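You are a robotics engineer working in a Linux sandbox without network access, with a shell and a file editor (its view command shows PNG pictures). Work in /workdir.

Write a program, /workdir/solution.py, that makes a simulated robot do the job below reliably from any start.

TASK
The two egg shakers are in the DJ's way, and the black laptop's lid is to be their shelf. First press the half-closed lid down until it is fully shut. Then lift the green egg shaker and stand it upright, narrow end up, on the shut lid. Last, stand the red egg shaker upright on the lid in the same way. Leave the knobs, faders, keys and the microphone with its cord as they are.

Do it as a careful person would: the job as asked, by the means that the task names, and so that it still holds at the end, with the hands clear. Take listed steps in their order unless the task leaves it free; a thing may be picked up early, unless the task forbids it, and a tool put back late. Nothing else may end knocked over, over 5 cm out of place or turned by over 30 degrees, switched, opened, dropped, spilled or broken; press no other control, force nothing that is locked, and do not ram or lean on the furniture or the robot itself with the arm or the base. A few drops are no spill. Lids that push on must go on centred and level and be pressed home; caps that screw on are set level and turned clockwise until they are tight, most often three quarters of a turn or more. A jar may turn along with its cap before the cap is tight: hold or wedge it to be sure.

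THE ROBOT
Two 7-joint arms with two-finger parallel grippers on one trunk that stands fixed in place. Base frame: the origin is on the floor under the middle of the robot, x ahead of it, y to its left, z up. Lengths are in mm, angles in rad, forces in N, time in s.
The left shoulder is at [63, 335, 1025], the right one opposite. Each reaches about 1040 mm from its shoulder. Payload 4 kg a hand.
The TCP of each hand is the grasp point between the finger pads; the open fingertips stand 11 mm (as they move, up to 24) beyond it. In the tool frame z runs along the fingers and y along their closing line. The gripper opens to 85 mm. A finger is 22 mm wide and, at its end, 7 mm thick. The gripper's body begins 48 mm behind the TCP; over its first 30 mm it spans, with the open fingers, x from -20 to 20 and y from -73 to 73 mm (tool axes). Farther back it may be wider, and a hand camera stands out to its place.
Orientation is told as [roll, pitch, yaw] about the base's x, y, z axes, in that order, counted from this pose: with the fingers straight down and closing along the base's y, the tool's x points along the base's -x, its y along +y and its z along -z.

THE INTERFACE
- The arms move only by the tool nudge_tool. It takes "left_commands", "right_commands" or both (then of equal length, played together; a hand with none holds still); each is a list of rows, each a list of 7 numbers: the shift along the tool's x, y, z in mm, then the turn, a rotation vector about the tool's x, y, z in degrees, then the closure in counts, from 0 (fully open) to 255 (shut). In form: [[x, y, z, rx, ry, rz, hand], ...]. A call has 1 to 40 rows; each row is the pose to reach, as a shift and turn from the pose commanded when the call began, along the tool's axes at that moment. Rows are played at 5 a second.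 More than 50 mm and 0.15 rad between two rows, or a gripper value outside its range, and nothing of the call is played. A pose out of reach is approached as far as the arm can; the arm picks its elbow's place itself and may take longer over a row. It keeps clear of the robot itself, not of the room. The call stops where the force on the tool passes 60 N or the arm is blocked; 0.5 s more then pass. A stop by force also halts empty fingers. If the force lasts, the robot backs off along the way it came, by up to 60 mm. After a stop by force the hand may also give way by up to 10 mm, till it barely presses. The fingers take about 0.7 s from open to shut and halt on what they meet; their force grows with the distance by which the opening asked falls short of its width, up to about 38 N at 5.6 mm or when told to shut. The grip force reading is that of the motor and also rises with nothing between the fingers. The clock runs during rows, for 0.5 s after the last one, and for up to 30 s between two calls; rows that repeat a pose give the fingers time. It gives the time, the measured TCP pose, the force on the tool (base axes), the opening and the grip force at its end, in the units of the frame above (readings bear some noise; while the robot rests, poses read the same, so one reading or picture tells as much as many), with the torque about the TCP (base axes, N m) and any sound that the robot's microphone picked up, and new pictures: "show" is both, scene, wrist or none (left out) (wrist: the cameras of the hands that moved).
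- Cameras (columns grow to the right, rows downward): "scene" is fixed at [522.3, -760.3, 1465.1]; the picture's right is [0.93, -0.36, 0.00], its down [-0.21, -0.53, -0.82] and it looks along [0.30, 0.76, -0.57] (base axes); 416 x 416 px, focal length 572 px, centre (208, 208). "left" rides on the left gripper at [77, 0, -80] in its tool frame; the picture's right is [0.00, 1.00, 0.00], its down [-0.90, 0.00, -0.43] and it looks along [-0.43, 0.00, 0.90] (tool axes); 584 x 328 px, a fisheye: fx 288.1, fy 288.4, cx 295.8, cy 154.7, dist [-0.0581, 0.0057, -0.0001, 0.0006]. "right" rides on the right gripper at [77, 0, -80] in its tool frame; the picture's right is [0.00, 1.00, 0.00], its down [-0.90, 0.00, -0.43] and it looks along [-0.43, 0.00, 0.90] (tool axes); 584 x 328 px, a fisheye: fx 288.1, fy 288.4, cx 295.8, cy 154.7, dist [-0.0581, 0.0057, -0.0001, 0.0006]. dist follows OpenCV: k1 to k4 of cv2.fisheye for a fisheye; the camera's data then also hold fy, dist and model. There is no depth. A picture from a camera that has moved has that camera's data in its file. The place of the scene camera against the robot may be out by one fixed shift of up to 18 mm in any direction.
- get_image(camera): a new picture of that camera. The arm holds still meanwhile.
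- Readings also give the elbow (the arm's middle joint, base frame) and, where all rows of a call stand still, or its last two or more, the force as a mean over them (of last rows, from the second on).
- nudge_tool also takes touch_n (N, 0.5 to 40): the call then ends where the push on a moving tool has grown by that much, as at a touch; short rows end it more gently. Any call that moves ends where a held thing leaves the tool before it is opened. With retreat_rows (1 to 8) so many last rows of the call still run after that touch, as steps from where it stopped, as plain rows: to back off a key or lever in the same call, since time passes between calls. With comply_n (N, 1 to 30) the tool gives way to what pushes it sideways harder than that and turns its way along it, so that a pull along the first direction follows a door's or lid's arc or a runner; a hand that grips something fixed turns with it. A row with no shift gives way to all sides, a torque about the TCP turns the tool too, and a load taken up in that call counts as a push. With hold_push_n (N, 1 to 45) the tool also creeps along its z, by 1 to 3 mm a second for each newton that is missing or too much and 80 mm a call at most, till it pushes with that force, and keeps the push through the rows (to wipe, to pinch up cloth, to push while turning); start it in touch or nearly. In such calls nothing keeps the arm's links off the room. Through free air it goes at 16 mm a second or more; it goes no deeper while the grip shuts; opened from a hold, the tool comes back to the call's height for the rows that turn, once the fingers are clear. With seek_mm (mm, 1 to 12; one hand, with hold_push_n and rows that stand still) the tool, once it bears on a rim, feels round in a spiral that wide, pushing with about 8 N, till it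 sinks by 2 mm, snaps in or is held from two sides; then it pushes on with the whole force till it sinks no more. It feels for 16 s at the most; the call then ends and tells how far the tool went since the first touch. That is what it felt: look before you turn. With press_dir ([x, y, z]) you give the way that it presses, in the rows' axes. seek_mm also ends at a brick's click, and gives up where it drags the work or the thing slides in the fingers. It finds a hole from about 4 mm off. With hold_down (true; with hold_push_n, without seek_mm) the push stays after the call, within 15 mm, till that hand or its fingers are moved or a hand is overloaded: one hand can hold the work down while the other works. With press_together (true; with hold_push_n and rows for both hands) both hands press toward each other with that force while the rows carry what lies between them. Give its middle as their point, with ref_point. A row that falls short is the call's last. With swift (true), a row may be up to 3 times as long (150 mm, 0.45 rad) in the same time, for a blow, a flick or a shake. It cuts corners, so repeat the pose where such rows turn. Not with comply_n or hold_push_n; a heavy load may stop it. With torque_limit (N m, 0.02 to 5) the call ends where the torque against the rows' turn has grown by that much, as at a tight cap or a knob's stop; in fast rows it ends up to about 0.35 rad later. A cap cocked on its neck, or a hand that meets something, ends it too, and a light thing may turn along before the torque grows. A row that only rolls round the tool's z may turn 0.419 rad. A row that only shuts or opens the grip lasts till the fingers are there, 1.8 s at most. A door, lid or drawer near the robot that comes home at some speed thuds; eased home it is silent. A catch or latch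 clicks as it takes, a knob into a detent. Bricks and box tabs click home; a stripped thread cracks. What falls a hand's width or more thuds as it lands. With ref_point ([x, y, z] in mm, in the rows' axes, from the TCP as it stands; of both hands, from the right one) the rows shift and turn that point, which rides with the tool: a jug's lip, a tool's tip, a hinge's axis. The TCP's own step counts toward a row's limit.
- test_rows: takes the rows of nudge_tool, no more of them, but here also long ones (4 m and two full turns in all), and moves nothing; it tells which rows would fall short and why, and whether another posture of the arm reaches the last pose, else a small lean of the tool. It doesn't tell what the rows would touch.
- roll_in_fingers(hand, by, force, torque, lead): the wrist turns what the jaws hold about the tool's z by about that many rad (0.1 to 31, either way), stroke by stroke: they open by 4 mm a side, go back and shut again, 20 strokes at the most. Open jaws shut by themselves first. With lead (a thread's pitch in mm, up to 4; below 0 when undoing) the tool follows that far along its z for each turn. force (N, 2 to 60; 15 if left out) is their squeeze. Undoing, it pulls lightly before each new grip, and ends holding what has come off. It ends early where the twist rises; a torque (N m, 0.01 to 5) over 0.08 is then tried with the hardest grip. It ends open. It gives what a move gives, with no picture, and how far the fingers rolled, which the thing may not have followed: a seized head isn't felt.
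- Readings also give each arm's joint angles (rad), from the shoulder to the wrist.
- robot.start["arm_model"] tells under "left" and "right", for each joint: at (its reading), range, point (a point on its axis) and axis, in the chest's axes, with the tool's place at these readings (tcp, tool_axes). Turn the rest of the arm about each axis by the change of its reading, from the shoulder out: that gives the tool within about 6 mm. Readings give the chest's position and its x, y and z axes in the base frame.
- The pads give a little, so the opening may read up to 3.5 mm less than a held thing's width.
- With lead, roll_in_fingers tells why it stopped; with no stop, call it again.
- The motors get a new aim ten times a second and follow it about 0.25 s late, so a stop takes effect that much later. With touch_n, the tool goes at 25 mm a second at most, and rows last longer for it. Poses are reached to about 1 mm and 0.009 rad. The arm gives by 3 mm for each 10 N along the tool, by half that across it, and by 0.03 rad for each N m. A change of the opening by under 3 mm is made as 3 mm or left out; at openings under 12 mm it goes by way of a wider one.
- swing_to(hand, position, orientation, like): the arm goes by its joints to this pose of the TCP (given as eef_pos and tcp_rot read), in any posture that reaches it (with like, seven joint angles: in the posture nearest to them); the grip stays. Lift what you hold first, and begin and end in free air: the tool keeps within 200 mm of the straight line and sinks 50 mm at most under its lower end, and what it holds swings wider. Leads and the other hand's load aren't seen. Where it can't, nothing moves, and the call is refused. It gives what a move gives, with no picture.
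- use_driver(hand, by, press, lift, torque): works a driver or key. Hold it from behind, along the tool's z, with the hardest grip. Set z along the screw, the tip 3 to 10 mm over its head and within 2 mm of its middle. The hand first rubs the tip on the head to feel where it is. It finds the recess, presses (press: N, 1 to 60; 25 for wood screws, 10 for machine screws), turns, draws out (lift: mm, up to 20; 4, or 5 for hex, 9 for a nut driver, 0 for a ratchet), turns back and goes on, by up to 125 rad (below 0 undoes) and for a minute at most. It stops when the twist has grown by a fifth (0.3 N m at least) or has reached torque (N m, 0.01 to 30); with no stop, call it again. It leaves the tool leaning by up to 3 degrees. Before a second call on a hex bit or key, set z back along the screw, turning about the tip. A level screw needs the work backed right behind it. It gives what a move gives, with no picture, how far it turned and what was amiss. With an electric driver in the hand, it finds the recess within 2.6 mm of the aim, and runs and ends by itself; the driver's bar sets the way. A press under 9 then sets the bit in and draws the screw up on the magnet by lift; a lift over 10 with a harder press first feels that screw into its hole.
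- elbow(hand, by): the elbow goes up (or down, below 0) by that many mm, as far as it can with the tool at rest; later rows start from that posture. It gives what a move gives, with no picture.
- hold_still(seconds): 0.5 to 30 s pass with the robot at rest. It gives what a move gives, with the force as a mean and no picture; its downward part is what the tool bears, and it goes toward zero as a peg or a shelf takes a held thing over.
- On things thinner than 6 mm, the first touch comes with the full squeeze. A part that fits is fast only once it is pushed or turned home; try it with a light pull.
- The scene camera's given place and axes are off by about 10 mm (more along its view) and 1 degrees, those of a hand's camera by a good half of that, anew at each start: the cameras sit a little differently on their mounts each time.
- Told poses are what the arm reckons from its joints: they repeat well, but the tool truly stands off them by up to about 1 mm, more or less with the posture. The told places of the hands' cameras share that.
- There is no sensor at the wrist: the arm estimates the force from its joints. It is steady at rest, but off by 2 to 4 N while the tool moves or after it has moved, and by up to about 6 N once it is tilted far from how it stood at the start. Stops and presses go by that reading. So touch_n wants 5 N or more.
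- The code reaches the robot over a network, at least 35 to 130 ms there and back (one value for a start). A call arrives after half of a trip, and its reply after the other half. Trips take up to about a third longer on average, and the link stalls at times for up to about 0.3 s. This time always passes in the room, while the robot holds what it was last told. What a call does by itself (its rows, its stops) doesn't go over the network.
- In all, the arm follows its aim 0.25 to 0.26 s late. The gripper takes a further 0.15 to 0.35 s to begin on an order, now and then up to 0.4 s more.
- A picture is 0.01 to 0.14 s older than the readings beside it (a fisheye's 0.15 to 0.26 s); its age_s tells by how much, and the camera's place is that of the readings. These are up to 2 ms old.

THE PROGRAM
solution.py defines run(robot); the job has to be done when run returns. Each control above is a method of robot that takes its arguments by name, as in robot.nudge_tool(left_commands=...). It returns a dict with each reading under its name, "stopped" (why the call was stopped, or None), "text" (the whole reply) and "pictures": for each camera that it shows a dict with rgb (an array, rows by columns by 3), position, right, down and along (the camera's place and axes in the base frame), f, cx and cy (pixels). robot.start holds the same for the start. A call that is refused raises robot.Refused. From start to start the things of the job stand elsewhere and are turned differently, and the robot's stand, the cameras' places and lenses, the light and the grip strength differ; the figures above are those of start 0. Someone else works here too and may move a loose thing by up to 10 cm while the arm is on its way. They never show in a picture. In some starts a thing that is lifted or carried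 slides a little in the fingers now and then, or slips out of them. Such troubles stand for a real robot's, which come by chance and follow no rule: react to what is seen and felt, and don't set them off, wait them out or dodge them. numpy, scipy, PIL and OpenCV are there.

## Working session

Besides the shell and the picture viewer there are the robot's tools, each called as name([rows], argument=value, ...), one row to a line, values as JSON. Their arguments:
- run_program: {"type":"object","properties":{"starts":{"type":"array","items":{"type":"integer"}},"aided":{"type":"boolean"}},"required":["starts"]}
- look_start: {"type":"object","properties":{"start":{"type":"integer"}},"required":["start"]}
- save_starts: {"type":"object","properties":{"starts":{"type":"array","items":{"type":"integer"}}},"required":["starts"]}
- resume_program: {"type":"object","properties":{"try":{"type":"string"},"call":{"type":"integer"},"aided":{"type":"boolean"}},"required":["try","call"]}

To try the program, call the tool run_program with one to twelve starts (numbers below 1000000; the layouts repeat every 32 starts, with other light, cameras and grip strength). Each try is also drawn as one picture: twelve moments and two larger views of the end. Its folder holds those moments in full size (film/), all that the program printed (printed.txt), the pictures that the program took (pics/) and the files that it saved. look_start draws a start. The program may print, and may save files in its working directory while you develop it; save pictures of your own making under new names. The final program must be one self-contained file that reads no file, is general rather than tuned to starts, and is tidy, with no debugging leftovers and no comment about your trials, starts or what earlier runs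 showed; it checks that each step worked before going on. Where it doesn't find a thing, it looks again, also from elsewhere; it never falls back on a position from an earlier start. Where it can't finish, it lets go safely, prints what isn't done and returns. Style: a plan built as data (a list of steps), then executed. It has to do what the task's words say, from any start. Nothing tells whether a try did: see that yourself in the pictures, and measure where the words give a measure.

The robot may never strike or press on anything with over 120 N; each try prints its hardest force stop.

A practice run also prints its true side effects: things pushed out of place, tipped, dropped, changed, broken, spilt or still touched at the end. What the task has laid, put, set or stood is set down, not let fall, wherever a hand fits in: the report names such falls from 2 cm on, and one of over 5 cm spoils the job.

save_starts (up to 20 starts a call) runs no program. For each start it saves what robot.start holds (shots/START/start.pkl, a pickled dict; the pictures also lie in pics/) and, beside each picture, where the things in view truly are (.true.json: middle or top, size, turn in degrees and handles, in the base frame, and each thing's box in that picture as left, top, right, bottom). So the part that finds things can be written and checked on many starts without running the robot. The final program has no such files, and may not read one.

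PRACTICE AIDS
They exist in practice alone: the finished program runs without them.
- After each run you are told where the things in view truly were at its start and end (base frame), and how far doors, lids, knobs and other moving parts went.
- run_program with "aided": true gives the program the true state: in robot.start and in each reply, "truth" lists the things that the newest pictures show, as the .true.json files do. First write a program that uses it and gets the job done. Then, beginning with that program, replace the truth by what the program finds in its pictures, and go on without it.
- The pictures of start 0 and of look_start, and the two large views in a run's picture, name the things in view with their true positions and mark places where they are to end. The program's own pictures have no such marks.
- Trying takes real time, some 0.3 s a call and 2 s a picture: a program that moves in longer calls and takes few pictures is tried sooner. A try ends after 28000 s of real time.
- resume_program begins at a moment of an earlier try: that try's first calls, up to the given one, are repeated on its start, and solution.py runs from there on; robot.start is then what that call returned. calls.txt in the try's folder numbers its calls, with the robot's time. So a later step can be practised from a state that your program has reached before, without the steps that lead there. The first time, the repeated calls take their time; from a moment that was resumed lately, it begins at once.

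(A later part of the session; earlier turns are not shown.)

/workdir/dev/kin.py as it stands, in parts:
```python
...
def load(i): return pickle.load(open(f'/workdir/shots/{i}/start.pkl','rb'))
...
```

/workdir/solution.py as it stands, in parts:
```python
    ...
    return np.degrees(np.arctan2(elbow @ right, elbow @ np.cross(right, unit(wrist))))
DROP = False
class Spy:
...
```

```bash
cd /workdir && python3 dev/brief.py 031; python3 dev/w11.py 031; sed -i 's/^DROP = False/DROP = True/' solution.py; grep -n "^DROP" solution.py
```

```text
031_start202 sw30..64 swings 3 deck q0.68 z798.9 lap 31 q0.43 press 30.31 lap 5 q0.51 |g 25/0.0 g40.0 d-2.07 i0.28/2 |r 20/0.0 g41.1 d0.74 i0.16/2
031_start204 sw42..73 swings 3 deck q0.72 z801.6 lap 31 q0.61 press 27.73 lap 4 q0.39 |g 30/0.0 g38.9 d-0.31 i0.19/2 |r 40/0.0 g42.0 d0.75 i0.17/2
031_start213 sw41..75 swings 3 deck q0.68 z800.4 lap 31 q0.44 press 28.57 lap 5 q0.47 |g 35/0.0 g40.4 d-0.45 i0.19/2 |r 45/0.0 c0:4 g42.0 d1.75 i0.16/2
031_start249 sw42..73 swings 3 deck q0.68 z800.0 lap 31 q0.53 press 29.28 lap 4 q0.5 |g 25/0.0 g40.7 d0.28 i0.21/2 |r 40/0.0 g41.6 d2.5 i0.16/2
031_start6 sw39..77 swings 4 deck q0.69 z798.6 lap 31 q0.66 press 30.11 lap 0 q0.38 |g 35/0.0 c70:6 c45:5 c45:6 c0:6 g41.1 d0.69 i0.21/2 |r 50/0.0 c70:25 i0.2/2 |r 50/0.0 c45:5 c45:5 c0:4 g41.6 d4.04 d4.34 i0.22/2
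031_start202 | 103:upper#2sw 117:fore#29nu 117:wrist#25nu 117:wrist#27nu | 86:fore#38nu 87:fore#39nu 91:fore#35nu 97:wrist#34nu
031_start204 | 33:cam#2nu 123:fore#40nu 133:fore#30nu 133:fore#32nu | 20:fore#40nu 25:fore#39nu 34:fore#36nu 35:fore#37nu
031_start213 | 90:cam#2sw 110:fore#39nu 119:fore#38nu 124:fore#35nu | 5:fore#38nu 5:fore#39nu 16:cam#2sw 21:fore#41nu
031_start249 | 117:cam#2nu 122:fore#40nu 125:fore#39nu 125:upper#36nu | 18:fore#39nu 18:fore#40nu 24:fore#36nu 24:fore#37nu
031_start6 | 72:cam#2nu 116:fore#40nu 126:fore#28nu 126:wrist#26nu | 11:fore#40nu 17:fore#39nu 25:wrist#25sw 26:wrist#26nu
1109:DROP = True
```

run_program(starts=[205,207,210,216])

```text
start 205: the program ran to its end; ended at 268 s after 158 calls; force stops 0; side effects: none; picture: runs/032_start205/film.png
truly, at the start (base frame, mm): laptop lid middle [976.0, -23.0, 884.0], turned to 29.3 degrees (shut 0.0, open 116.0); egg shaker middle [636.0, -145.0, 879.0], turned -77.0 degrees; laptop middle [966.0, -32.0, 810.0], turned -46.0 degrees; egg shaker middle [817.0, -316.0, 879.0], turned -135.0 degrees; broadcast microphone middle [372.0, -11.0, 1203.0], turned to -0.0 degrees (shut -40.0, open 30.0); controller left play key middle [538.0, -206.0, 837.0], slid to -0.0 (shut 0.0, open 2.0); mixer channel one fader middle [558.0, 250.0, 880.0], slid to 57.0 (shut 0.0, open 60.0); mixer channel one pan knob middle [586.0, 278.0, 886.0], turned to 135.0 degrees (shut 0.0, open 270.0); controller left cue key middle [558.0, -225.0, 837.0], slid to -0.0 (shut 0.0, open 2.0); controller left pad one middle [560.0, -184.0, 837.0], slid to -0.0 (shut 0.0, open 2.0); mixer channel one echo knob middle [602.0, 294.0, 889.0], turned to 0.0 degrees (shut 0.0, open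 270.0); controller left pad two middle [576.0, -200.0, 837.0], slid to -0.0 (shut 0.0, open 2.0); mixer channel two fader middle [576.0, 228.0, 879.0], slid to 54.0 (shut 0.0, open 60.0); controller left sync key middle [577.0, -244.0, 837.0], slid to -0.0 (shut 0.0, open 2.0); mixer channel one monitor knob middle [618.0, 310.0, 892.0], turned to 0.0 degrees (shut 0.0, open 270.0); mixer channel two pan knob middle [607.0, 258.0, 886.0], turned to 135.0 degrees (shut 0.0, open 270.0)
truly, at the end (base frame, mm): laptop lid middle [964.0, -34.0, 826.0], turned to -0.0 degrees (shut 0.0, open 116.0); egg shaker middle [871.0, -19.0, 857.0], turned 136.0 degrees; laptop middle [966.0, -32.0, 810.0], turned -46.0 degrees; egg shaker middle [960.0, -104.0, 857.0], turned -111.0 degrees; controller left gain knob middle [741.0, -171.0, 846.0], turned to 135.0 degrees (shut 0.0, open 270.0); controller browse knob middle [767.0, -199.0, 845.0], turned to 0.0 degrees (shut 0.0, open 270.0); controller right gain knob middle [795.0, -225.0, 846.0], turned to 135.0 degrees (shut 0.0, open 270.0); controller left treble knob middle [724.0, -189.0, 846.0], turned to 135.0 degrees (shut 0.0, open 270.0); controller master knob middle [746.0, -221.0, 846.0], turned to 135.0 degrees (shut 0.0, open 270.0); controller right treble knob middle [778.0, -242.0, 846.0], turned to 135.0 degrees (shut 0.0, open 270.0); controller left bass knob middle [706.0, -207.0, 846.0], turned to 135.0 degrees (shut 0.0, open 270.0); controller cord middle [795.0, -138.0, 806.0]; controller right bass knob middle [760.0, -260.0, 846.0], turned to 135.0 degrees (shut 0.0, open 270.0); drumstick middle [723.0, -86.0, 807.0], turned 134.0 degrees; controller load key middle [729.0, -238.0, 837.0],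 slid to -0.0 (shut 0.0, open 2.0); drumstick middle [722.0, -65.0, 807.0], turned 134.0 degrees
truly, parts that move: laptop lid turns from 0 (shut) to 116 (open) degrees: 29.3 at the start, -0 to 29.3 on the way, -0 at the end; broadcast microphone turns from -40 (shut) to 30 (open) degrees: -0 at the start, -0 to -0 on the way, -0 at the end; controller left play key slides from 0 (shut) to 2 (open) mm: -0 at the start, -0 to -0 on the way, -0 at the end; mixer channel one fader slides from 0 (shut) to 60 (open) mm: 57 at the start, 57 to 57 on the way, 57 at the end; mixer channel one pan knob turns from 0 (shut) to 270 (open) degrees: 135 at the start, 135 to 135 on the way, 135 at the end; controller left cue key slides from 0 (shut) to 2 (open) mm: -0 at the start, -0 to -0 on the way, -0 at the end; controller left pad one slides from 0 (shut) to 2 (open) mm: -0 at the start, -0 to -0 on the way, -0 at the end; mixer channel one echo knob turns from 0 (shut) to 270 (open) degrees: 0 at the start, 0 to 0 on the way, 0 at the end
Done: see that the idle hand is clear.
Done: find the egg shakers and the controller.
Done: press the laptop's lid shut.
The green egg shaker slipped out of the fingers; looking for it.
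Done: stand the green egg shaker on the lid.
Done: stand the red egg shaker on the lid.
Done: check the shelf with the hand clear.

start 207: the program ran to its end; ended at 250 s after 140 calls; force stops 0; side effects: boom mic was changed; boom mic is still touched; picture: runs/032_start207/film.png
truly, at the start (base frame, mm): laptop lid middle [913.0, -122.0, 885.0], turned to 30.0 degrees (shut 0.0, open 116.0); egg shaker middle [633.0, -240.0, 879.0], turned -6.0 degrees; laptop middle [902.0, -133.0, 810.0], turned -45.0 degrees; egg shaker middle [810.0, -365.0, 879.0], turned -29.0 degrees; broadcast microphone middle [372.0, -81.0, 1203.0], turned to -0.0 degrees (shut -40.0, open 30.0); controller left play key middle [538.0, -277.0, 837.0], slid to -0.0 (shut 0.0, open 2.0); controller left cue key middle [558.0, -296.0, 837.0], slid to -0.0 (shut 0.0, open 2.0); controller left pad one middle [560.0, -255.0, 837.0], slid to -0.0 (shut 0.0, open 2.0); controller left sync key middle [577.0, -315.0, 837.0], slid to -0.0 (shut 0.0, open 2.0); controller left pad two middle [576.0, -270.0, 837.0], slid to -0.0 (shut 0.0, open 2.0); controller left pad three middle [592.0, -286.0, 837.0], slid to -0.0 (shut 0.0, open 2.0); controller left pad four middle [607.0, -301.0, 837.0], slid to -0.0 (shut 0.0, open 2.0); controller left tempo slider middle [621.0, -319.0, 843.0], slid to 20.0 (shut 0.0, open 40.0); jog wheel cover middle [455.0, -166.0, 800.0], turned -153.0 degrees; controller crossfader middle [650.0, -389.0, 843.0], slid to 22.0 (shut 0.0, open 44.0); left jog wheel middle [649.0, -222.0, 844.0], turned to -0.0 degrees (shut 0.0, open 360.0)
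truly, at the end (base frame, mm): laptop lid middle [901.0, -134.0, 826.0], turned to -0.0 degrees (shut 0.0, open 116.0); egg shaker middle [870.0, -174.0, 857.0], turned -100.0 degrees; laptop middle [902.0, -133.0, 810.0], turned -45.0 degrees; egg shaker middle [954.0, -259.0, 857.0], turned -38.0 degrees; broadcast microphone middle [331.0, -49.0, 1188.0], turned to -25.5 degrees (shut -40.0, open 30.0); microphone boom arm middle [463.0, 107.0, 1334.0], turned to -4.5 degrees (shut -22.0, open 25.0); controller right gain knob middle [795.0, -295.0, 846.0], turned to 135.0 degrees (shut 0.0, open 270.0); controller browse knob middle [767.0, -270.0, 845.0], turned to 0.0 degrees (shut 0.0, open 270.0); controller left gain knob middle [741.0, -242.0, 846.0], turned to 135.0 degrees (shut 0.0, open 270.0); controller right treble knob middle [778.0, -313.0, 846.0], turned to 135.0 degrees (shut 0.0, open 270.0); controller master knob middle [746.0, -292.0, 846.0], turned to 135.0 degrees (shut 0.0, open 270.0); controller left treble knob middle [724.0, -260.0, 846.0], turned to 135.0 degrees (shut 0.0, open 270.0); controller right bass knob middle [760.0, -331.0, 846.0], turned to 135.0 degrees (shut 0.0, open 270.0); controller left bass knob middle [706.0, -278.0, 846.0], turned to 135.0 degrees (shut 0.0, open 270.0); controller load key middle [729.0, -309.0, 837.0], slid to -0.0 (shut 0.0, open 2.0); controller right filter knob middle [743.0, -349.0, 846.0], turned to 135.0 degrees (shut 0.0, open 270.0)
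truly, parts that move: laptop lid turns from 0 (shut) to 116 (open) degrees: 30 at the start, -0 to 30 on the way, -0 at the end; broadcast microphone turns from -40 (shut) to 30 (open) degrees: -0 at the start, -25.5 to -0 on the way, -25.5 at the end; controller left play key slides from 0 (shut) to 2 (open) mm: -0 at the start, -0 to -0 on the way, -0 at the end; controller left cue key slides from 0 (shut) to 2 (open) mm: -0 at the start, -0 to -0 on the way, -0 at the end; controller left pad one slides from 0 (shut) to 2 (open) mm: -0 at the start, -0 to -0 on the way, -0 at the end; controller left sync key slides from 0 (shut) to 2 (open) mm: -0 at the start, -0 to -0 on the way, -0 at the end; controller left pad two slides from 0 (shut) to 2 (open) mm: -0 at the start, -0 to -0 on the way, -0 at the end; controller left pad three slides from 0 (shut) to 2 (open) mm: -0 at the start, -0 to -0 on the way, -0 at the end
Done: see that the idle hand is clear.
Done: find the egg shakers and the controller.
Done: press the laptop's lid shut.
The green egg shaker slipped out of the fingers; looking for it.
Done: stand the green egg shaker on the lid.
Done: stand the red egg shaker on the lid.
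Done: check the shelf with the hand clear.

start 210: the program ran to its end; ended at 158 s after 93 calls; force stops 0; side effects: none; picture: runs/032_start210/film.png
truly, at the start (base frame, mm): laptop lid middle [1013.0, -59.0, 883.0], turned to 28.8 degrees (shut 0.0, open 116.0); egg shaker middle [643.0, -206.0, 879.0], turned 15.0 degrees; laptop middle [1002.0, -67.0, 810.0], turned -52.0 degrees; egg shaker middle [796.0, -373.0, 879.0], turned -124.0 degrees; microphone yoke middle [404.0, -58.0, 1234.0], turned to 0.0 degrees (shut -60.0, open 60.0); broadcast microphone middle [372.0, -81.0, 1203.0], turned to -0.0 degrees (shut -40.0, open 30.0); controller left play key middle [538.0, -277.0, 837.0], slid to -0.0 (shut 0.0, open 2.0); controller left cue key middle [558.0, -296.0, 837.0], slid to -0.0 (shut 0.0, open 2.0); controller left sync key middle [577.0, -315.0, 837.0], slid to -0.0 (shut 0.0, open 2.0); controller left pad one middle [560.0, -255.0, 837.0], slid to -0.0 (shut 0.0, open 2.0); controller left pad two middle [576.0, -270.0, 837.0], slid to -0.0 (shut 0.0, open 2.0); controller left pad three middle [592.0, -286.0, 837.0], slid to -0.0 (shut 0.0, open 2.0); controller left pad four middle [607.0, -301.0, 837.0], slid to -0.0 (shut 0.0, open 2.0); controller left tempo slider middle [621.0, -319.0, 843.0], slid to 20.0 (shut 0.0, open 40.0); jog wheel cover middle [455.0, -166.0, 800.0], turned -153.0 degrees; controller crossfader middle [650.0, -389.0, 843.0], slid to 22.0 (shut 0.0, open 44.0)
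truly, at the end (base frame, mm): laptop lid middle [1001.0, -68.0, 826.0], turned to -0.0 degrees (shut 0.0, open 116.0); egg shaker middle [912.0, -37.0, 857.0], turned 177.0 degrees; laptop middle [1002.0, -67.0, 810.0], turned -52.0 degrees; egg shaker middle [985.0, -130.0, 857.0], turned -98.0 degrees; microphone yoke middle [404.0, -58.0, 1234.0], turned to 0.0 degrees (shut -60.0, open 60.0); broadcast microphone middle [372.0, -81.0, 1203.0], turned to -0.0 degrees (shut -40.0, open 30.0); controller left gain knob middle [741.0, -242.0, 846.0], turned to 135.0 degrees (shut 0.0, open 270.0); controller browse knob middle [767.0, -270.0, 845.0], turned to 0.0 degrees (shut 0.0, open 270.0); mixer main fader middle [692.0, -34.0, 873.0], slid to -0.0 (shut 0.0, open 60.0); controller cord middle [800.0, -204.0, 807.0]; controller right gain knob middle [795.0, -295.0, 846.0], turned to 135.0 degrees (shut 0.0, open 270.0); controller left treble knob middle [724.0, -260.0, 846.0], turned to 135.0 degrees (shut 0.0, open 270.0); drumstick middle [722.0, -136.0, 807.0], turned 134.0 degrees; drumstick middle [723.0, -157.0, 807.0], turned 134.0 degrees; controller master knob middle [746.0, -292.0, 846.0], turned to 135.0 degrees (shut 0.0, open 270.0); controller right treble knob middle [778.0, -313.0, 846.0], turned to 135.0 degrees (shut 0.0, open 270.0)
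truly, parts that move: laptop lid turns from 0 (shut) to 116 (open) degrees: 28.8 at the start, -0 to 28.8 on the way, -0 at the end; microphone yoke turns from -60 (shut) to 60 (open) degrees: 0 at the start, 0 to 0 on the way, 0 at the end; broadcast microphone turns from -40 (shut) to 30 (open) degrees: -0 at the start, -0 to -0 on the way, -0 at the end; controller left play key slides from 0 (shut) to 2 (open) mm: -0 at the start, -0 to -0 on the way, -0 at the end; controller left cue key slides from 0 (shut) to 2 (open) mm: -0 at the start, -0 to -0 on the way, -0 at the end; controller left sync key slides from 0 (shut) to 2 (open) mm: -0 at the start, -0 to -0 on the way, -0 at the end; controller left pad one slides from 0 (shut) to 2 (open) mm: -0 at the start, -0 to -0 on the way, -0 at the end; controller left pad two slides from 0 (shut) to 2 (open) mm: -0 at the start, -0 to -0 on the way, -0 at the end
Done: see that the idle hand is clear.
Done: find the egg shakers and the controller.
Done: press the laptop's lid shut.
The green egg shaker slipped out of the fingers; looking for it.
Done: stand the green egg shaker on the lid.
Done: stand the red egg shaker on the lid.
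Done: check the shelf with the hand clear.

start 216: the program ran to its end; ended at 176 s after 112 calls; force stops 0; side effects: none; picture: runs/032_start216/film.png
truly, at the start (base frame, mm): laptop lid middle [913.0, -52.0, 885.0], turned to 30.0 degrees (shut 0.0, open 116.0); egg shaker middle [672.0, -136.0, 879.0], turned -127.0 degrees; laptop middle [902.0, -62.0, 810.0], turned -45.0 degrees; egg shaker middle [817.0, -316.0, 879.0], turned -135.0 degrees; mixer channel one pan knob middle [586.0, 278.0, 886.0], turned to 135.0 degrees (shut 0.0, open 270.0); mixer channel one echo knob middle [602.0, 294.0, 889.0], turned to 0.0 degrees (shut 0.0, open 270.0); mixer channel one monitor knob middle [618.0, 310.0, 892.0], turned to 0.0 degrees (shut 0.0, open 270.0); mixer channel one fader middle [558.0, 250.0, 880.0], slid to 57.0 (shut 0.0, open 60.0); mixer channel one bass knob middle [634.0, 326.0, 895.0], turned to 135.0 degrees (shut 0.0, open 270.0); mixer channel two pan knob middle [607.0, 258.0, 886.0], turned to 135.0 degrees (shut 0.0, open 270.0); mixer channel two echo knob middle [623.0, 274.0, 889.0], turned to 0.0 degrees (shut 0.0, open 270.0); mixer channel one mid knob middle [650.0, 342.0, 898.0], turned to 135.0 degrees (shut 0.0, open 270.0); mixer channel two monitor knob middle [639.0, 290.0, 892.0], turned to 0.0 degrees (shut 0.0, open 270.0); mixer channel two fader middle [576.0, 228.0, 879.0], slid to 54.0 (shut 0.0, open 60.0); mixer channel two bass knob middle [655.0, 306.0, 895.0], turned to 135.0 degrees (shut 0.0, open 270.0); mixer channel one treble knob middle [666.0, 358.0, 901.0], turned to 135.0 degrees (shut 0.0, open 270.0)
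truly, at the end (base frame, mm): laptop lid middle [901.0, -63.0, 826.0], turned to -0.0 degrees (shut 0.0, open 116.0); egg shaker middle [805.0, -42.0, 857.0], turned -137.0 degrees; laptop middle [902.0, -62.0, 810.0], turned -45.0 degrees; egg shaker middle [921.0, -155.0, 857.0], turned 156.0 degrees; controller left gain knob middle [741.0, -171.0, 846.0], turned to 135.0 degrees (shut 0.0, open 270.0); controller left treble knob middle [724.0, -189.0, 846.0], turned to 135.0 degrees (shut 0.0, open 270.0); controller browse knob middle [767.0, -199.0, 845.0], turned to 0.0 degrees (shut 0.0, open 270.0); controller master knob middle [746.0, -221.0, 846.0], turned to 135.0 degrees (shut 0.0, open 270.0); controller left bass knob middle [706.0, -207.0, 846.0], turned to 135.0 degrees (shut 0.0, open 270.0); controller right gain knob middle [795.0, -225.0, 846.0], turned to 135.0 degrees (shut 0.0, open 270.0); controller right treble knob middle [778.0, -242.0, 846.0], turned to 135.0 degrees (shut 0.0, open 270.0); controller left filter knob middle [688.0, -225.0, 846.0], turned to 135.0 degrees (shut 0.0, open 270.0); controller right bass knob middle [760.0, -260.0, 846.0], turned to 135.0 degrees (shut 0.0, open 270.0); mixer channel one pan knob middle [586.0, 278.0, 886.0], turned to 135.0 degrees (shut 0.0, open 270.0); controller load key middle [729.0, -238.0, 837.0], slid to -0.0 (shut 0.0, open 2.0); mixer channel one echo knob middle [602.0, 294.0, 889.0], turned to 0.0 degrees (shut 0.0, open 270.0)
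truly, parts that move: laptop lid turns from 0 (shut) to 116 (open) degrees: 30 at the start, -0 to 30 on the way, -0 at the end; mixer channel one pan knob turns from 0 (shut) to 270 (open) degrees: 135 at the start, 135 to 135 on the way, 135 at the end; mixer channel one echo knob turns from 0 (shut) to 270 (open) degrees: 0 at the start, 0 to 0 on the way, 0 at the end; mixer channel one monitor knob turns from 0 (shut) to 270 (open) degrees: 0 at the start, 0 to 0 on the way, 0 at the end; mixer channel one fader slides from 0 (shut) to 60 (open) mm: 57 at the start, 57 to 57 on the way, 57 at the end; mixer channel one bass knob turns from 0 (shut) to 270 (open) degrees: 135 at the start, 135 to 135 on the way, 135 at the end; mixer channel two pan knob turns from 0 (shut) to 270 (open) degrees: 135 at the start, 135 to 135 on the way, 135 at the end; mixer channel two echo knob turns from 0 (shut) to 270 (open) degrees: 0 at the start, 0 to 0 on the way, 0 at the end
Done: see that the idle hand is clear.
Done: find the egg shakers and the controller.
Done: press the laptop's lid shut.
Done: stand the green egg shaker on the lid.
The red egg shaker slipped out of the fingers; looking for it.
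Done: stand the red egg shaker on the lid.
Done: check the shelf with the hand clear.
```

```bash
cd /workdir && python3 dev/brief.py 032; python3 dev/w11.py 032; cat dev/w11.py; awk '/DROP/{f=1} f' runs/032_start207/notes.txt | cut -c1-170 | sed -e 's/  */ /g' | grep -v '^close_in' | head -90
```

```text
032_start205 sw-18..101 swings 11 deck q0.7 z799.6 lap 30 q0.69 press 29.39 lap 0 q0.63 |g 35/0.0 c70:6 c45:6 c45:6 c0:6 g39.5 DROP9/16 i0.27/2 |g -150/0.91 c70:5 c45:6 c45:5 c0:5 g46.8 i0.26/2 |g -150/0.91 c70:6 c45:6 c45:7 c0:6 g48.1 i0.29/2 |g 150/0.0 c70:4 c45:6 c45:5 c0:5 g40.3 d2.31 i0.23/2 |g 70/0.0 REF g39.5 REF d1.89 i0.23/2 |r 50/0.0 c70:5 c45:5 c45:5 c0:4 g42.1 d4.62 d4.62 i0.2/2
032_start207 sw-30..72 swings 10 deck q0.67 z801. lap 31 q0.63 press 28.98 lap 2 q0.39 |g 25/0.0 g40.3 DROP5/13 i0.23/2 |g 100/0.0 g38.7 d1.29 i0.25/2 |g 100/0.0 c45:4 g38.4 d1.79 i0.24/2 |g 70/0.0 g38.7 REF d1.53 i0.23/2 |r 45/0.0 g39.7 d4.11 d3.81 i0.19/2
032_start210 sw33..89 swings 5 deck q0.76 z800.4 lap 29 q0.39 press 29.08 lap 0 q0.58 |g 45/0.0 g40.5 DROP10/20 i0.28/2 |g 55/0.0 c70:9 g38.8 REF d-0.27 i0.55/2 i0.28/3 |r 55/0.0 g39.6 d2.53 i0.19/2
032_start216 sw28..72 swings 6 deck q0.69 z799.5 lap 31 q0.51 press 29.25 lap 3 q0.48 |g 25/0.0 g38.7 d0.16 i0.19/2 |r 35/0.0 g41.9 DROP6/13 i0.26/2 |r 90/-0.91 g57.9 d3.1 d3.0 i0.22/2 |r 65/0.0 g39.2 REF d2.41 i0.16/2
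032_start205 | -2:upper#106nu -1:upper#108nu 10:upper#109sw 13:upper#105nu | -61:fore#116nu -61:fore#118nu -60:fore#119nu -58:fore#106nu
032_start207 | -67:upper#107nu -65:upper#104nu -65:upper#105nu -59:upper#106nu | -56:fore#104nu -54:fore#109sw -51:fore#98nu -51:fore#100nu
032_start210 | 80:upper#63nu 95:upper#65nu 103:upper#57nu 104:upper#58sw | -11:fore#63nu -3:fore#62nu 5:fore#59nu 5:fore#65nu
032_start216 | 54:fore#87nu 55:fore#89nu 59:fore#91nu 61:fore#93nu | -61:fore#93nu -60:fore#91nu -58:fore#89nu -52:wrist#87nu
exec(open('/workdir/dev/lib.py').read())
import os
class R: pass
def seg(p0,p1,n=12): return np.linspace(p0,p1,n)
def nominal(l):
    c=[tuple(np.round(t['centre'])) for n in map(int,os.listdir('/workdir/shots')) if n%32==l for t in kin.truth(n) if t['name']=='broadcast microphone']
    if not c: c=[(372,-11,1203)]
    return np.array(min(c),float)
def dist(arm,q,M):
    (tcp,A),P,_=arm.chain(q); fl=tcp-150*A[:,2]
    parts={'upper':(seg(P[1],P[3]),48),'fore':(seg(P[3],P[5]),45),'wrist':(seg(P[5],fl),45),'cam':(np.array([tcp+A@[85,0,-95],tcp+A@[0,55,-60],tcp+A@[0,-55,-60]]),28)}
    return min((np.linalg.norm(p[:,None]-M,axis=-1).min()-r-32,k) for k,(p,r) in parts.items())
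for d in sorted(sum([glob.glob('/workdir/runs/'+a+'*') for a in sys.argv[1:]],[])):
    n=int(d.split('start')[1]); r=R(); r.start=kin.load(n%32); arm=Arm(r); c=nominal(n%32)
    L=pickle.load(open(d+'/log.pkl','rb')); line=d[14:]
    for sh,ax in (([0,0,0],[-.4,-.92,0]),([84,-45,0],[0.1,-1,0])):
        ax=unit(ax); M=seg(c+sh-60*ax,c+sh+65*ax); out=[]; q0=None
        for i,(nm,k,rep) in enumerate(L):
            if nm=='get_image': continue
            q=np.array(rep['right_joint angles'])
            if q0 is not None:
                x=min(dist(arm,q0+s*(q-q0),M) for s in np.linspace(0.1,1,10)); out.append((round(x[0]),x[1],i+1,nm[:2]))
            q0=q
        line+=' | '+' '.join('%d:%s#%d%s'%o for o in sorted(out)[:4])
    print(line)
DROP 1 5 13 [ 0. 0. -26.3]
 #38 nudge 65.0 [ 732. -166. 933.] gap 0.0 sw 52 [-0.26 0.98 -1.11 1.25 1.08 1.02 -0.08] 
 #39 nudge 65.8 [ 733. -166. 942.] gap 0.0 sw 52 [-0.26 0.97 -1.12 1.24 1.07 1.03 -0.07] 
 #40 nudge 67.7 [ 675. -180. 961.] gap 85.1 sw 47 [-0.26 0.86 -1.07 1.27 0.9 1.16 -0.56] 
 #42 nudge 70.1 [ 640. -243. 945.] gap 85.1 sw 54 [-0.88 0.93 -1.28 1.88 1.17 0.37 -0.22] 
inspect green [ 737.5 -114.47 848.79] [ 0.88 -0.47 -0.06] 0.23 2
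plan green 100.0 0.0 85.0 [ 648.53 -227.92 872. ] [0.5 0.87 0. ] 4.96
 #44 nudge 75.0 [ 640. -243. 1061.] gap 85.1 sw 63 [-0.95 0.89 -1.58 1.7 0.94 0.7 -0.06] 
 #45 swing 78.9 [ 668. -129. 1061.] gap 85.1 sw 51 [ 0.11 0.92 -0.99 0.59 0.84 1.75 -1.1 ] 
 #46 nudge 80.6 [ 725. -111. 947.] gap 85.1 sw 50 [ 0.17 1.11 -0.9 0.53 0.87 1.6 -1.06] 
 #48 nudge 81.9 [ 731. -113. 918.] gap 85.1 sw 49 [ 0.15 1.13 -0.89 0.57 0.87 1.53 -1.08] 
 #50 nudge 83.2 [ 730. -112. 918.] gap 85.1 sw 49 [ 0.15 1.13 -0.89 0.58 0.87 1.53 -1.08] 
 #52 nudge 86.6 [ 736. -114. 862.] gap 85.1 sw 50 [ 0.12 1.2 -0.9 0.66 0.91 1.44 -1.13] 
 #54 nudge 89.1 [ 736. -114. 862.] gap 38.7 sw 50 [ 0.12 1.2 -0.9 0.65 0.91 1.44 -1.13] 
grip 38.7
 #55 nudge 90.3 [ 735. -114. 892.] gap 38.7 sw 50 [ 0.14 1.17 -0.9 0.59 0.89 1.5 -1.09] 
 #56 nudge 92.2 [ 669. -136. 1061.] gap 38.7 sw 49 [ 0.11 0.91 -0.94 0.6 0.81 1.74 -1.09] 
 #57 swing 97.7 [ 646. -234. 1061.] gap 38.7 sw 51 [-0.32 0.82 -1.12 0.94 0.65 1.56 0.54] 
 #58 nudge 100.2 [ 645. -232. 909.] gap 38.7 sw 48 [-0.38 0.94 -1.04 1.28 0.73 1.19 0.43] 
 #59 nudge 105.0 [ 645. -232. 884.] gap 38.4 sw 47 [-0.38 0.96 -1.02 1.31 0.75 1.13 0.42] stopped in row 21 (right hand): the force on the tool changed by as much
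set_down 1.29 stopped in row 21 (right hand): the force on the tool change
 #60 nudge 106.8 [ 645. -232. 884.] gap 63.2 sw 47 [-0.38 0.96 -1.02 1.31 0.75 1.13 0.42] 
 #61 nudge 109.2 [ 639. -241. 979.] gap 63.2 sw 47 [-0.39 0.85 -1.07 1.18 0.65 1.32 0.5 ] 
 #62 nudge 111.7 [ 590. -239. 983.] gap 85.1 sw 27 [-0.39 0.54 -0.87 1.59 0.58 0.94 -0.46] 
 #64 nudge 114.1 [ 556. -294. 953.] gap 85.1 sw 42 [-1.12 0.7 -1.23 2.13 0.76 0.15 0.11] 
inspect green [ 648.89 -228.68 868.81] [ 0.47 0.88 -0.04] 0.25 2
plan green 100.0 0.0 85.0 [ 648.53 -227.92 872. ] [0.5 0.87 0. ] 4.79
 #66 nudge 119.4 [ 556. -295. 1062.] gap 85.1 sw 51 [-1.3 0.69 -1.61 1.94 0.59 0.52 0.17] 
 #67 swing 123.4 [ 642. -243. 1061.] gap 85.1 sw 51 [-0.29 0.83 -1.1 0.88 0.65 1.62 0.6 ] 
 #68 nudge 124.9 [ 642. -242. 966.] gap 85.1 sw 48 [-0.35 0.89 -1.04 1.13 0.67 1.38 0.53] 
 #70 nudge 126.1 [ 643. -240. 939.] gap 85.1 sw 49 [-0.36 0.92 -1.06 1.19 0.7 1.31 0.51] 
 #72 nudge 127.3 [ 643. -239. 939.] gap 85.1 sw 48 [-0.36 0.92 -1.05 1.19 0.7 1.31 0.51] 
 #74 nudge 130.6 [ 646. -233. 884.] gap 85.1 sw 47 [-0.35 0.98 -1. 1.25 0.74 1.19 0.47] 
 #76 nudge 132.8 [ 646. -233. 884.] gap 38.4 sw 47 [-0.34 0.98 -1. 1.25 0.74 1.2 0.46] 
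grip 38.4
 #77 nudge 134.0 [ 646. -233. 914.] gap 38.4 sw 48 [-0.34 0.95 -1.04 1.21 0.73 1.27 0.47] 
 #78 nudge 135.1 [ 646. -233. 909.] gap 38.4 sw 48 [-0.38 0.94 -1.04 1.27 0.73 1.19 0.44] 
 #79 nudge 139.8 [ 646. -232. 885.] gap 38.4 sw 47 [-0.38 0.96 -1.02 1.31 0.75 1.13 0.43] stopped in row 21 (right hand): the force on the tool changed by as much
set_down 1.79 stopped in row 21 (right hand): the force on the tool change
 #80 nudge 141.7 [ 646. -232. 885.] gap 63.2 sw 47 [-0.38 0.96 -1.02 1.31 0.75 1.13 0.43] 
 #81 nudge 144.2 [ 639. -242. 979.] gap 63.2 sw 47 [-0.39 0.85 -1.06 1.19 0.65 1.32 0.5 ] 
 #82 nudge 146.6 [ 589. -239. 984.] gap 85.1 sw 28 [-0.4 0.55 -0.89 1.6 0.58 0.94 -0.46] 
 #84 nudge 148.9 [ 556. -295. 953.] gap 85.1 sw 41 [-1.12 0.7 -1.22 2.13 0.74 0.14 0.12] 
inspect green [ 649.15 -228.34 869.79] [ 0.49 0.87 -0.02] 0.24 2
plan green 70.0 0.0 85.0 [ 868.62 -174.76 858. ] [0. 0. 1.] 3.09
 #86 nudge 150.8 [ 556. -295. 1061.] gap 85.1 sw 51 [-1.3 0.69 -1.62 1.94 0.62 0.52 0.14] 
 #87 swing 157.9 [ 590. -218. 1061.] gap 85.1 sw -2 [0.38 0.79 0.09 0.69 0.22 1.9 0.78] 
 #88 nudge 159.7 [ 659. -204. 966.] gap 85.1 sw -1 [0.36 1.07 0.09 0.41 0.21 1.9 0.79] 
 #90 nudge 161.3 [ 590. -219. 1060.] gap 85.1 sw -2 [0.39 0.79 0.09 0.7 0.23 1.9 0.78] 
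 #91 swing 162.5 [ 596. -223. 1061.] gap 85.1 sw -8 [0.42 0.81 0.23 0.66 0.14 1.91 0.84] 
 #92 nudge 164.3 [ 656. -211. 938.] gap 85.1 sw -8 [0.39 1.03 0.21 0.59 0.12 1.76 0.8 ] 
 #94 nudge 166.1 [ 597. -224. 1062.] gap 85.1 sw -7 [0.41 0.8 0.21 0.67 0.15 1.9 0.83] 
 #95 swing 167.0 [ 597. -224. 1062.] gap 85.1 sw -7 [0.41 0.8 0.21 0.67 0.15 1.9 0.83] 
 #96 nudge 168.8 [ 654. -212. 937.] gap 85.1 sw -7 [0.38 1.02 0.19 0.6 0.13 1.75 0.8 ] 
 #98 nudge 172.0 [ 650. -226. 885.] gap 85.1 sw -7 [0.38 1.03 0.18 0.77 0.13 1.58 0.77] 
 #100 nudge 174.4 [ 650. -226. 885.] gap 38.7 sw -7 [0.38 1.02 0.18 0.77 0.13 1.58 0.77] 
grip 38.7
 #101 nudge 175.7 [ 649. -226. 916.] gap 38.7 sw -7 [0.37 1. 0.18 0.72 0.14 1.65 0.79] 
 #102 nudge 177.3 [ 601. -236. 1061.] gap 38.7 sw -8 [0.39 0.81 0.22 0.66 0.14 1.9 0.86] 
REFUSED swing
 #103 nudge 183.7 [ 854. -177. 1060.] gap 38.7 sw -9 [ 0.35 0.69 0.26 1.53 -2.9 0.3 2.77] 
 #104 nudge 186.5 [ 855. -177. 884.] gap 38.7 sw -30 [ 0.56 1.07 0.62 1.61 -2.94 0.7 2.46] 
 #105 nudge 191.8 [ 855. -177. 861.] gap 38.7 sw -30 [ 0.56 1.12 0.61 1.6 -2.99 0.74 2.48] stopped in row 23 (right hand): the force on the tool changed by as mu
set_down 1.53 stopped in row 23 (right hand): the force on the tool change
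 #106 nudge 193.6 [ 855. -178. 860.] gap 63.7 sw -30 [ 0.56 1.12 0.61 1.6 -2.97 0.72 2.48] 
 #107 nudge 195.9 [ 794. -188. 914.] gap 63.7 sw -28 [ 0.61 0.94 0.64 1.84 -2.93 0.79 2.51] 
 #108 nudge 197.6 [ 795. -189. 1061.] gap 85.1 sw -20 [ 0.61 0.62 0.62 1.76 -2.67 0.46 2.41] 
 #109 swing 208.6 [ 766. -195. 1060.] gap 85.1 sw 49 [-0.05 0.93 -0.95 0.63 0.82 1.46 -0.27] 
 #110 nudge 210.1 [ 806. -187. 966.] gap 85.1 sw 50 [-0.04 1.07 -0.94 0.64 0.88 1.32 -0.28] 
 #112 nudge 212.4 [ 772. -248. 953.] gap 85.1 sw 59 [-0.66 1.07 -1.24 1.42 0.97 0.56 0.06] 
inspect green [ 871.5 -174.31 856.94] [0. 0. 1.] 0.23 2
plan red 45.0 0.0 85.0 [ 954.78 -258.28 858. ] [0. 0. 1.] 1.65
 #114 nudge 214.5 [ 771. -248. 1061.] gap 85.1 sw 63 [-0.65 0.98 -1.37 1.25 0.85 0.8 0.14] 
 #115 swing 218.1 [ 757. -363. 1061.] gap 85.1 sw 46 [-0.7 0.76 -1.19 1.47 1.26 0.75 -0.81] 
 #116 nudge 219.8 [ 757. -364. 952.] gap 85.1 sw 41 [-0.64 0.84 -0.99 1.64 1.59 0.56 -1.17] 
 #118 nudge 221.1 [ 772. -365. 928.] gap 85.1 sw 41 [-0.61 0.89 -0.95 1.61 1.66 0.53 -1.21] 
 #120 nudge 222.3 [ 774. -364. 930.] gap 85.1 sw 41 [-0.6 0.89 -0.95 1.6 1.64 0.54 -1.19] 
 #122 nudge 225.5 [ 805. -364. 886.] gap 85.1 sw 42 [-0.54 0.99 -0.89 1.52 1.73 0.52 -1.24] 
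 #124 nudge 227.7 [ 805. -364. 886.] gap 39.7 sw 42 [-0.54 0.99 -0.89 1.52 1.73 0.52 -1.24] 
grip 39.7
 #125 nudge 229.0 [ 804. -364. 916.] gap 39.7 sw 43 [-0.56 0.96 -0.94 1.5 1.62 0.55 -1.13] 
 #126 nudge 232.1 [ 948. -257. 887.] gap 39.7 sw 50 [-0.07 1.27 -0.89 0.71 1.46 0.83 -0.94] 
 #127 nudge 236.9 [ 949. -257. 866.] gap 39.7 sw 48 [-0.07 1.29 -0.86 0.72 1.47 0.8 -0.97] stopped in row 21 (right hand): the force on the tool changed by as muc
set_down 4.11 stopped in row 21 (right hand): the force on the tool change
 #128 nudge 238.9 [ 949. -257. 865.] gap 39.7 sw 48 [-0.07 1.29 -0.84 0.74 1.48 0.79 -0.99] stopped in row 6 (right hand): the force on the tool changed by as much
set_down 3.81 stopped in row 6 (right hand): the force on the tool changed
 #129 nudge 240.7 [ 948. -257. 865.] gap 63.2 sw 48 [-0.07 1.29 -0.85 0.73 1.47 0.79 -0.98] 
 #130 nudge 243.1 [ 903. -250. 942.] gap 63.2 sw 46 [-0.12 1.1 -0.88 0.94 1.45 0.86 -1.06] 
 #131 nudge 244.8 [ 875. -265. 955.] gap 85.1 sw 60 [-0.16 1.17 -1.11 0.61 1.12 1.18 -0.32] 
 #133 nudge 246.8 [ 850. -320. 953.] gap 85.1 sw 72 [-0.62 1.24 -1.37 1.1 1.11 0.76 0.12] 
```

```bash
cd /workdir && for n in 205 210 216; do echo == $n; awk '/DROP/{f=1} f' runs/032_start$n/notes.txt | cut -c1-150 | sed -e 's/  */ /g' -e 's/ gap [0-9.]*//' | awk '/^plan|^inspect|REFUSED|swing/{print; r=($0~/REFUSED/); next} r{print; r=0; next} {split($0,a,"sw "); split(a[2],b," "); if ($0~/ sw / && b[1]+0<22) print}' | cut -c1-110; done; python3 - <<'E'
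import sys; sys.path.insert(0,'/workdir/dev'); import kin
print(kin.load(0)['arm_model']['right']['range'])
E
```

```text
== 205
inspect green [878.4 2.64 846.29] [ 0.82 -0.49 -0.3 ] 0.27 2
plan green -150.0 0.91 85.0 [ 643.01 -156.77 870.64] [ 0.11 -0.92 -0.37] 6.58
 #47 swing 80.2 [ 819. -48. 1060.] sw 49 [-0.35 1.02 -1.04 1.42 0.18 -0.11 0.69] 
 #60 swing 98.6 [ 770. -42. 1060.] sw 47 [ 0.17 0.96 -0.9 0.58 0.82 1.32 -0.24] 
inspect green [889.15 2.92 845.38] [ 0.91 -0.18 -0.37] 0.26 2
plan green -150.0 0.91 85.0 [ 643.01 -156.77 870.64] [ 0.11 -0.92 -0.37] 7.18
 #66 swing 109.3 [ 855. -64. 1060.] sw 50 [-0.24 1.17 -0.93 0.73 -0.28 0.81 1.26] 
 #79 swing 128.1 [ 777. -43. 1059.] sw 47 [ 0.14 0.95 -0.92 0.65 0.84 1.25 -0.27] 
inspect green [896.11 9.77 846.9 ] [ 0.92 0.07 -0.38] 0.29 2
plan green 150.0 0.0 85.0 [ 643.01 -156.77 870.64] [0.39 0.92 0. ] 5.92
 #85 swing 139.3 [ 823. -9. 1060.] sw 46 [ 0.25 1. -0.87 0.59 1.03 1.14 -0.76] 
inspect green [ 643.35 -154.97 869. ] [ 0.34 0.94 -0.04] 0.23 2
plan green 70.0 0.0 85.0 [871.73 -19.77 856.64] [0. 0. 1.] 2.33
REFUSED swing
 #105 nudge 179.8 [ 648. -126. 1059.] sw -15 [ 0.53 1.04 0.42 0.16 -0. 2.06 0.93] 
 #106 nudge 181.2 [ 648. -126. 965.] sw -18 [ 0.55 1.11 0.4 0.35 -0. 1.91 0.88] 
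 #108 nudge 182.3 [ 647. -126. 996.] sw -14 [ 0.52 1.14 0.4 0.18 -0.01 2.05 0.9 ] 
 #109 swing 184.2 [ 589. -156. 1060.] sw -4 [0.53 0.83 0.13 0.63 0.24 1.91 0.84] 
 #110 nudge 185.9 [ 647. -137. 933.] sw -4 [0.5 1.06 0.12 0.55 0.22 1.76 0.8 ] 
 #112 nudge 187.5 [ 589. -156. 1059.] sw -4 [0.52 0.82 0.12 0.64 0.25 1.9 0.83] 
 #113 swing 188.3 [ 590. -155. 1059.] sw -4 [0.52 0.83 0.13 0.62 0.25 1.91 0.83] 
 #114 nudge 189.8 [ 646. -136. 936.] sw -3 [0.5 1.06 0.12 0.53 0.23 1.77 0.79] 
 #116 nudge 193.0 [ 643. -152. 883.] sw -4 [0.49 1.05 0.11 0.74 0.23 1.59 0.76] 
 #118 nudge 195.5 [ 643. -152. 883.] sw -4 [0.49 1.05 0.11 0.74 0.23 1.59 0.76] 
 #119 nudge 196.7 [ 643. -152. 912.] sw -3 [0.49 1.03 0.11 0.68 0.24 1.66 0.78] 
 #120 nudge 198.2 [ 596. -167. 1060.] sw -3 [0.5 0.83 0.11 0.63 0.26 1.9 0.85] 
REFUSED swing
 #121 nudge 203.7 [ 858. -24. 1060.] sw 70 [-0.17 1.2 -1.38 1.31 -0.83 -0.77 1.82] 
 #122 swing 205.5 [ 859. -24. 1060.] sw 45 [-0.07 0.98 -0.95 1.31 -0.91 -0.53 1.52] 
inspect green [870.44 -18.89 859.15] [0. 0. 1.] 0.23 2
plan red 50.0 0.0 85.0 [ 958.81 -102.34 856.64] [0. 0. 1.] 0.98
 #132 swing 237.4 [ 758. -315. 1060.] sw 46 [-0.64 0.76 -1.21 1.57 1.51 0.74 -1.1 ] 
inspect red [ 957.91 -104.76 862.6 ] [0. 0. 1.] 0.2 2
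== 210
inspect green [794.31 -75.79 820.01] [-0.39 -0.92 -0.06] 0.28 2
plan green 55.0 0.0 85.0 [911.2 -36.3 857.44] [0. 0. 1.] 3.69
 #45 swing 81.1 [ 775. -120. 1060.] sw 53 [-0.18 1.02 -1. 0.63 0.32 1.27 -2.26] 
REFUSED swing
 #57 nudge 99.7 [ 901. -40. 1060.] sw 45 [ 0.05 1.02 -0.87 0.83 1.13 0.62 -0.53] 
 #58 swing 100.8 [ 900. -41. 1060.] sw 51 [ 0.02 1.05 -0.99 0.84 1.27 0.67 -0.57] 
inspect green [913.04 -36.56 856.49] [0. 0. 1.] 0.55 2
inspect green [912.86 -36.76 857. ] [-0.09 -0.02 1. ] 0.28 3
plan red 55.0 0.0 85.0 [ 986.55 -129.69 857.44] [0. 0. 1.] 1.14
 #70 swing 128.0 [ 731. -367. 1060.] sw 48 [-0.8 0.76 -1.29 1.75 1.78 0.75 -1.37] 
inspect red [ 985.48 -129.82 859.19] [0. 0. 1.] 0.19 2
== 216
inspect red [ 806.87 -171.31 833.81] [-0.35 0.94 0.01] 0.26 2
plan red 90.0 -0.91 85.0 [ 645.5 -153. 870.54] [-0.92 0.39 0. ] 7.84
 #65 swing 101.9 [ 778. -182. 1060.] sw 50 [-0.1 0.93 -0.99 0.68 0.78 1.36 0.34] 
inspect red [ 646.35 -154.15 869.46] [-0.91 0.42 -0.05] 0.22 2
plan red 65.0 0.0 85.0 [ 920. -153.47 856.54] [0. 0. 1.] 3.93
 #86 swing 137.0 [ 612. -144. 1059.] sw 50 [-0.15 0.73 -1.29 1.39 1.19 1.44 1.56] 
REFUSED swing
 #98 nudge 154.6 [ 908. -153. 1058.] sw 45 [-0.03 1.01 -0.92 1.1 1.94 0.84 -1.48] 
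 #99 swing 155.3 [ 907. -153. 1060.] sw 47 [-0.04 1.02 -0.95 1.1 1.95 0.86 -1.47] 
inspect red [ 921.58 -153.71 854.71] [0. 0. 1.] 0.16 2
[[-3.05433, 3.05433], [-2.19911, 2.19911], [-3.05433, 3.05433], [0.03491, 2.53073], [-3.05433, 3.05433], [-2.04204, 2.04204], [-3.05433, 3.05433]]
```

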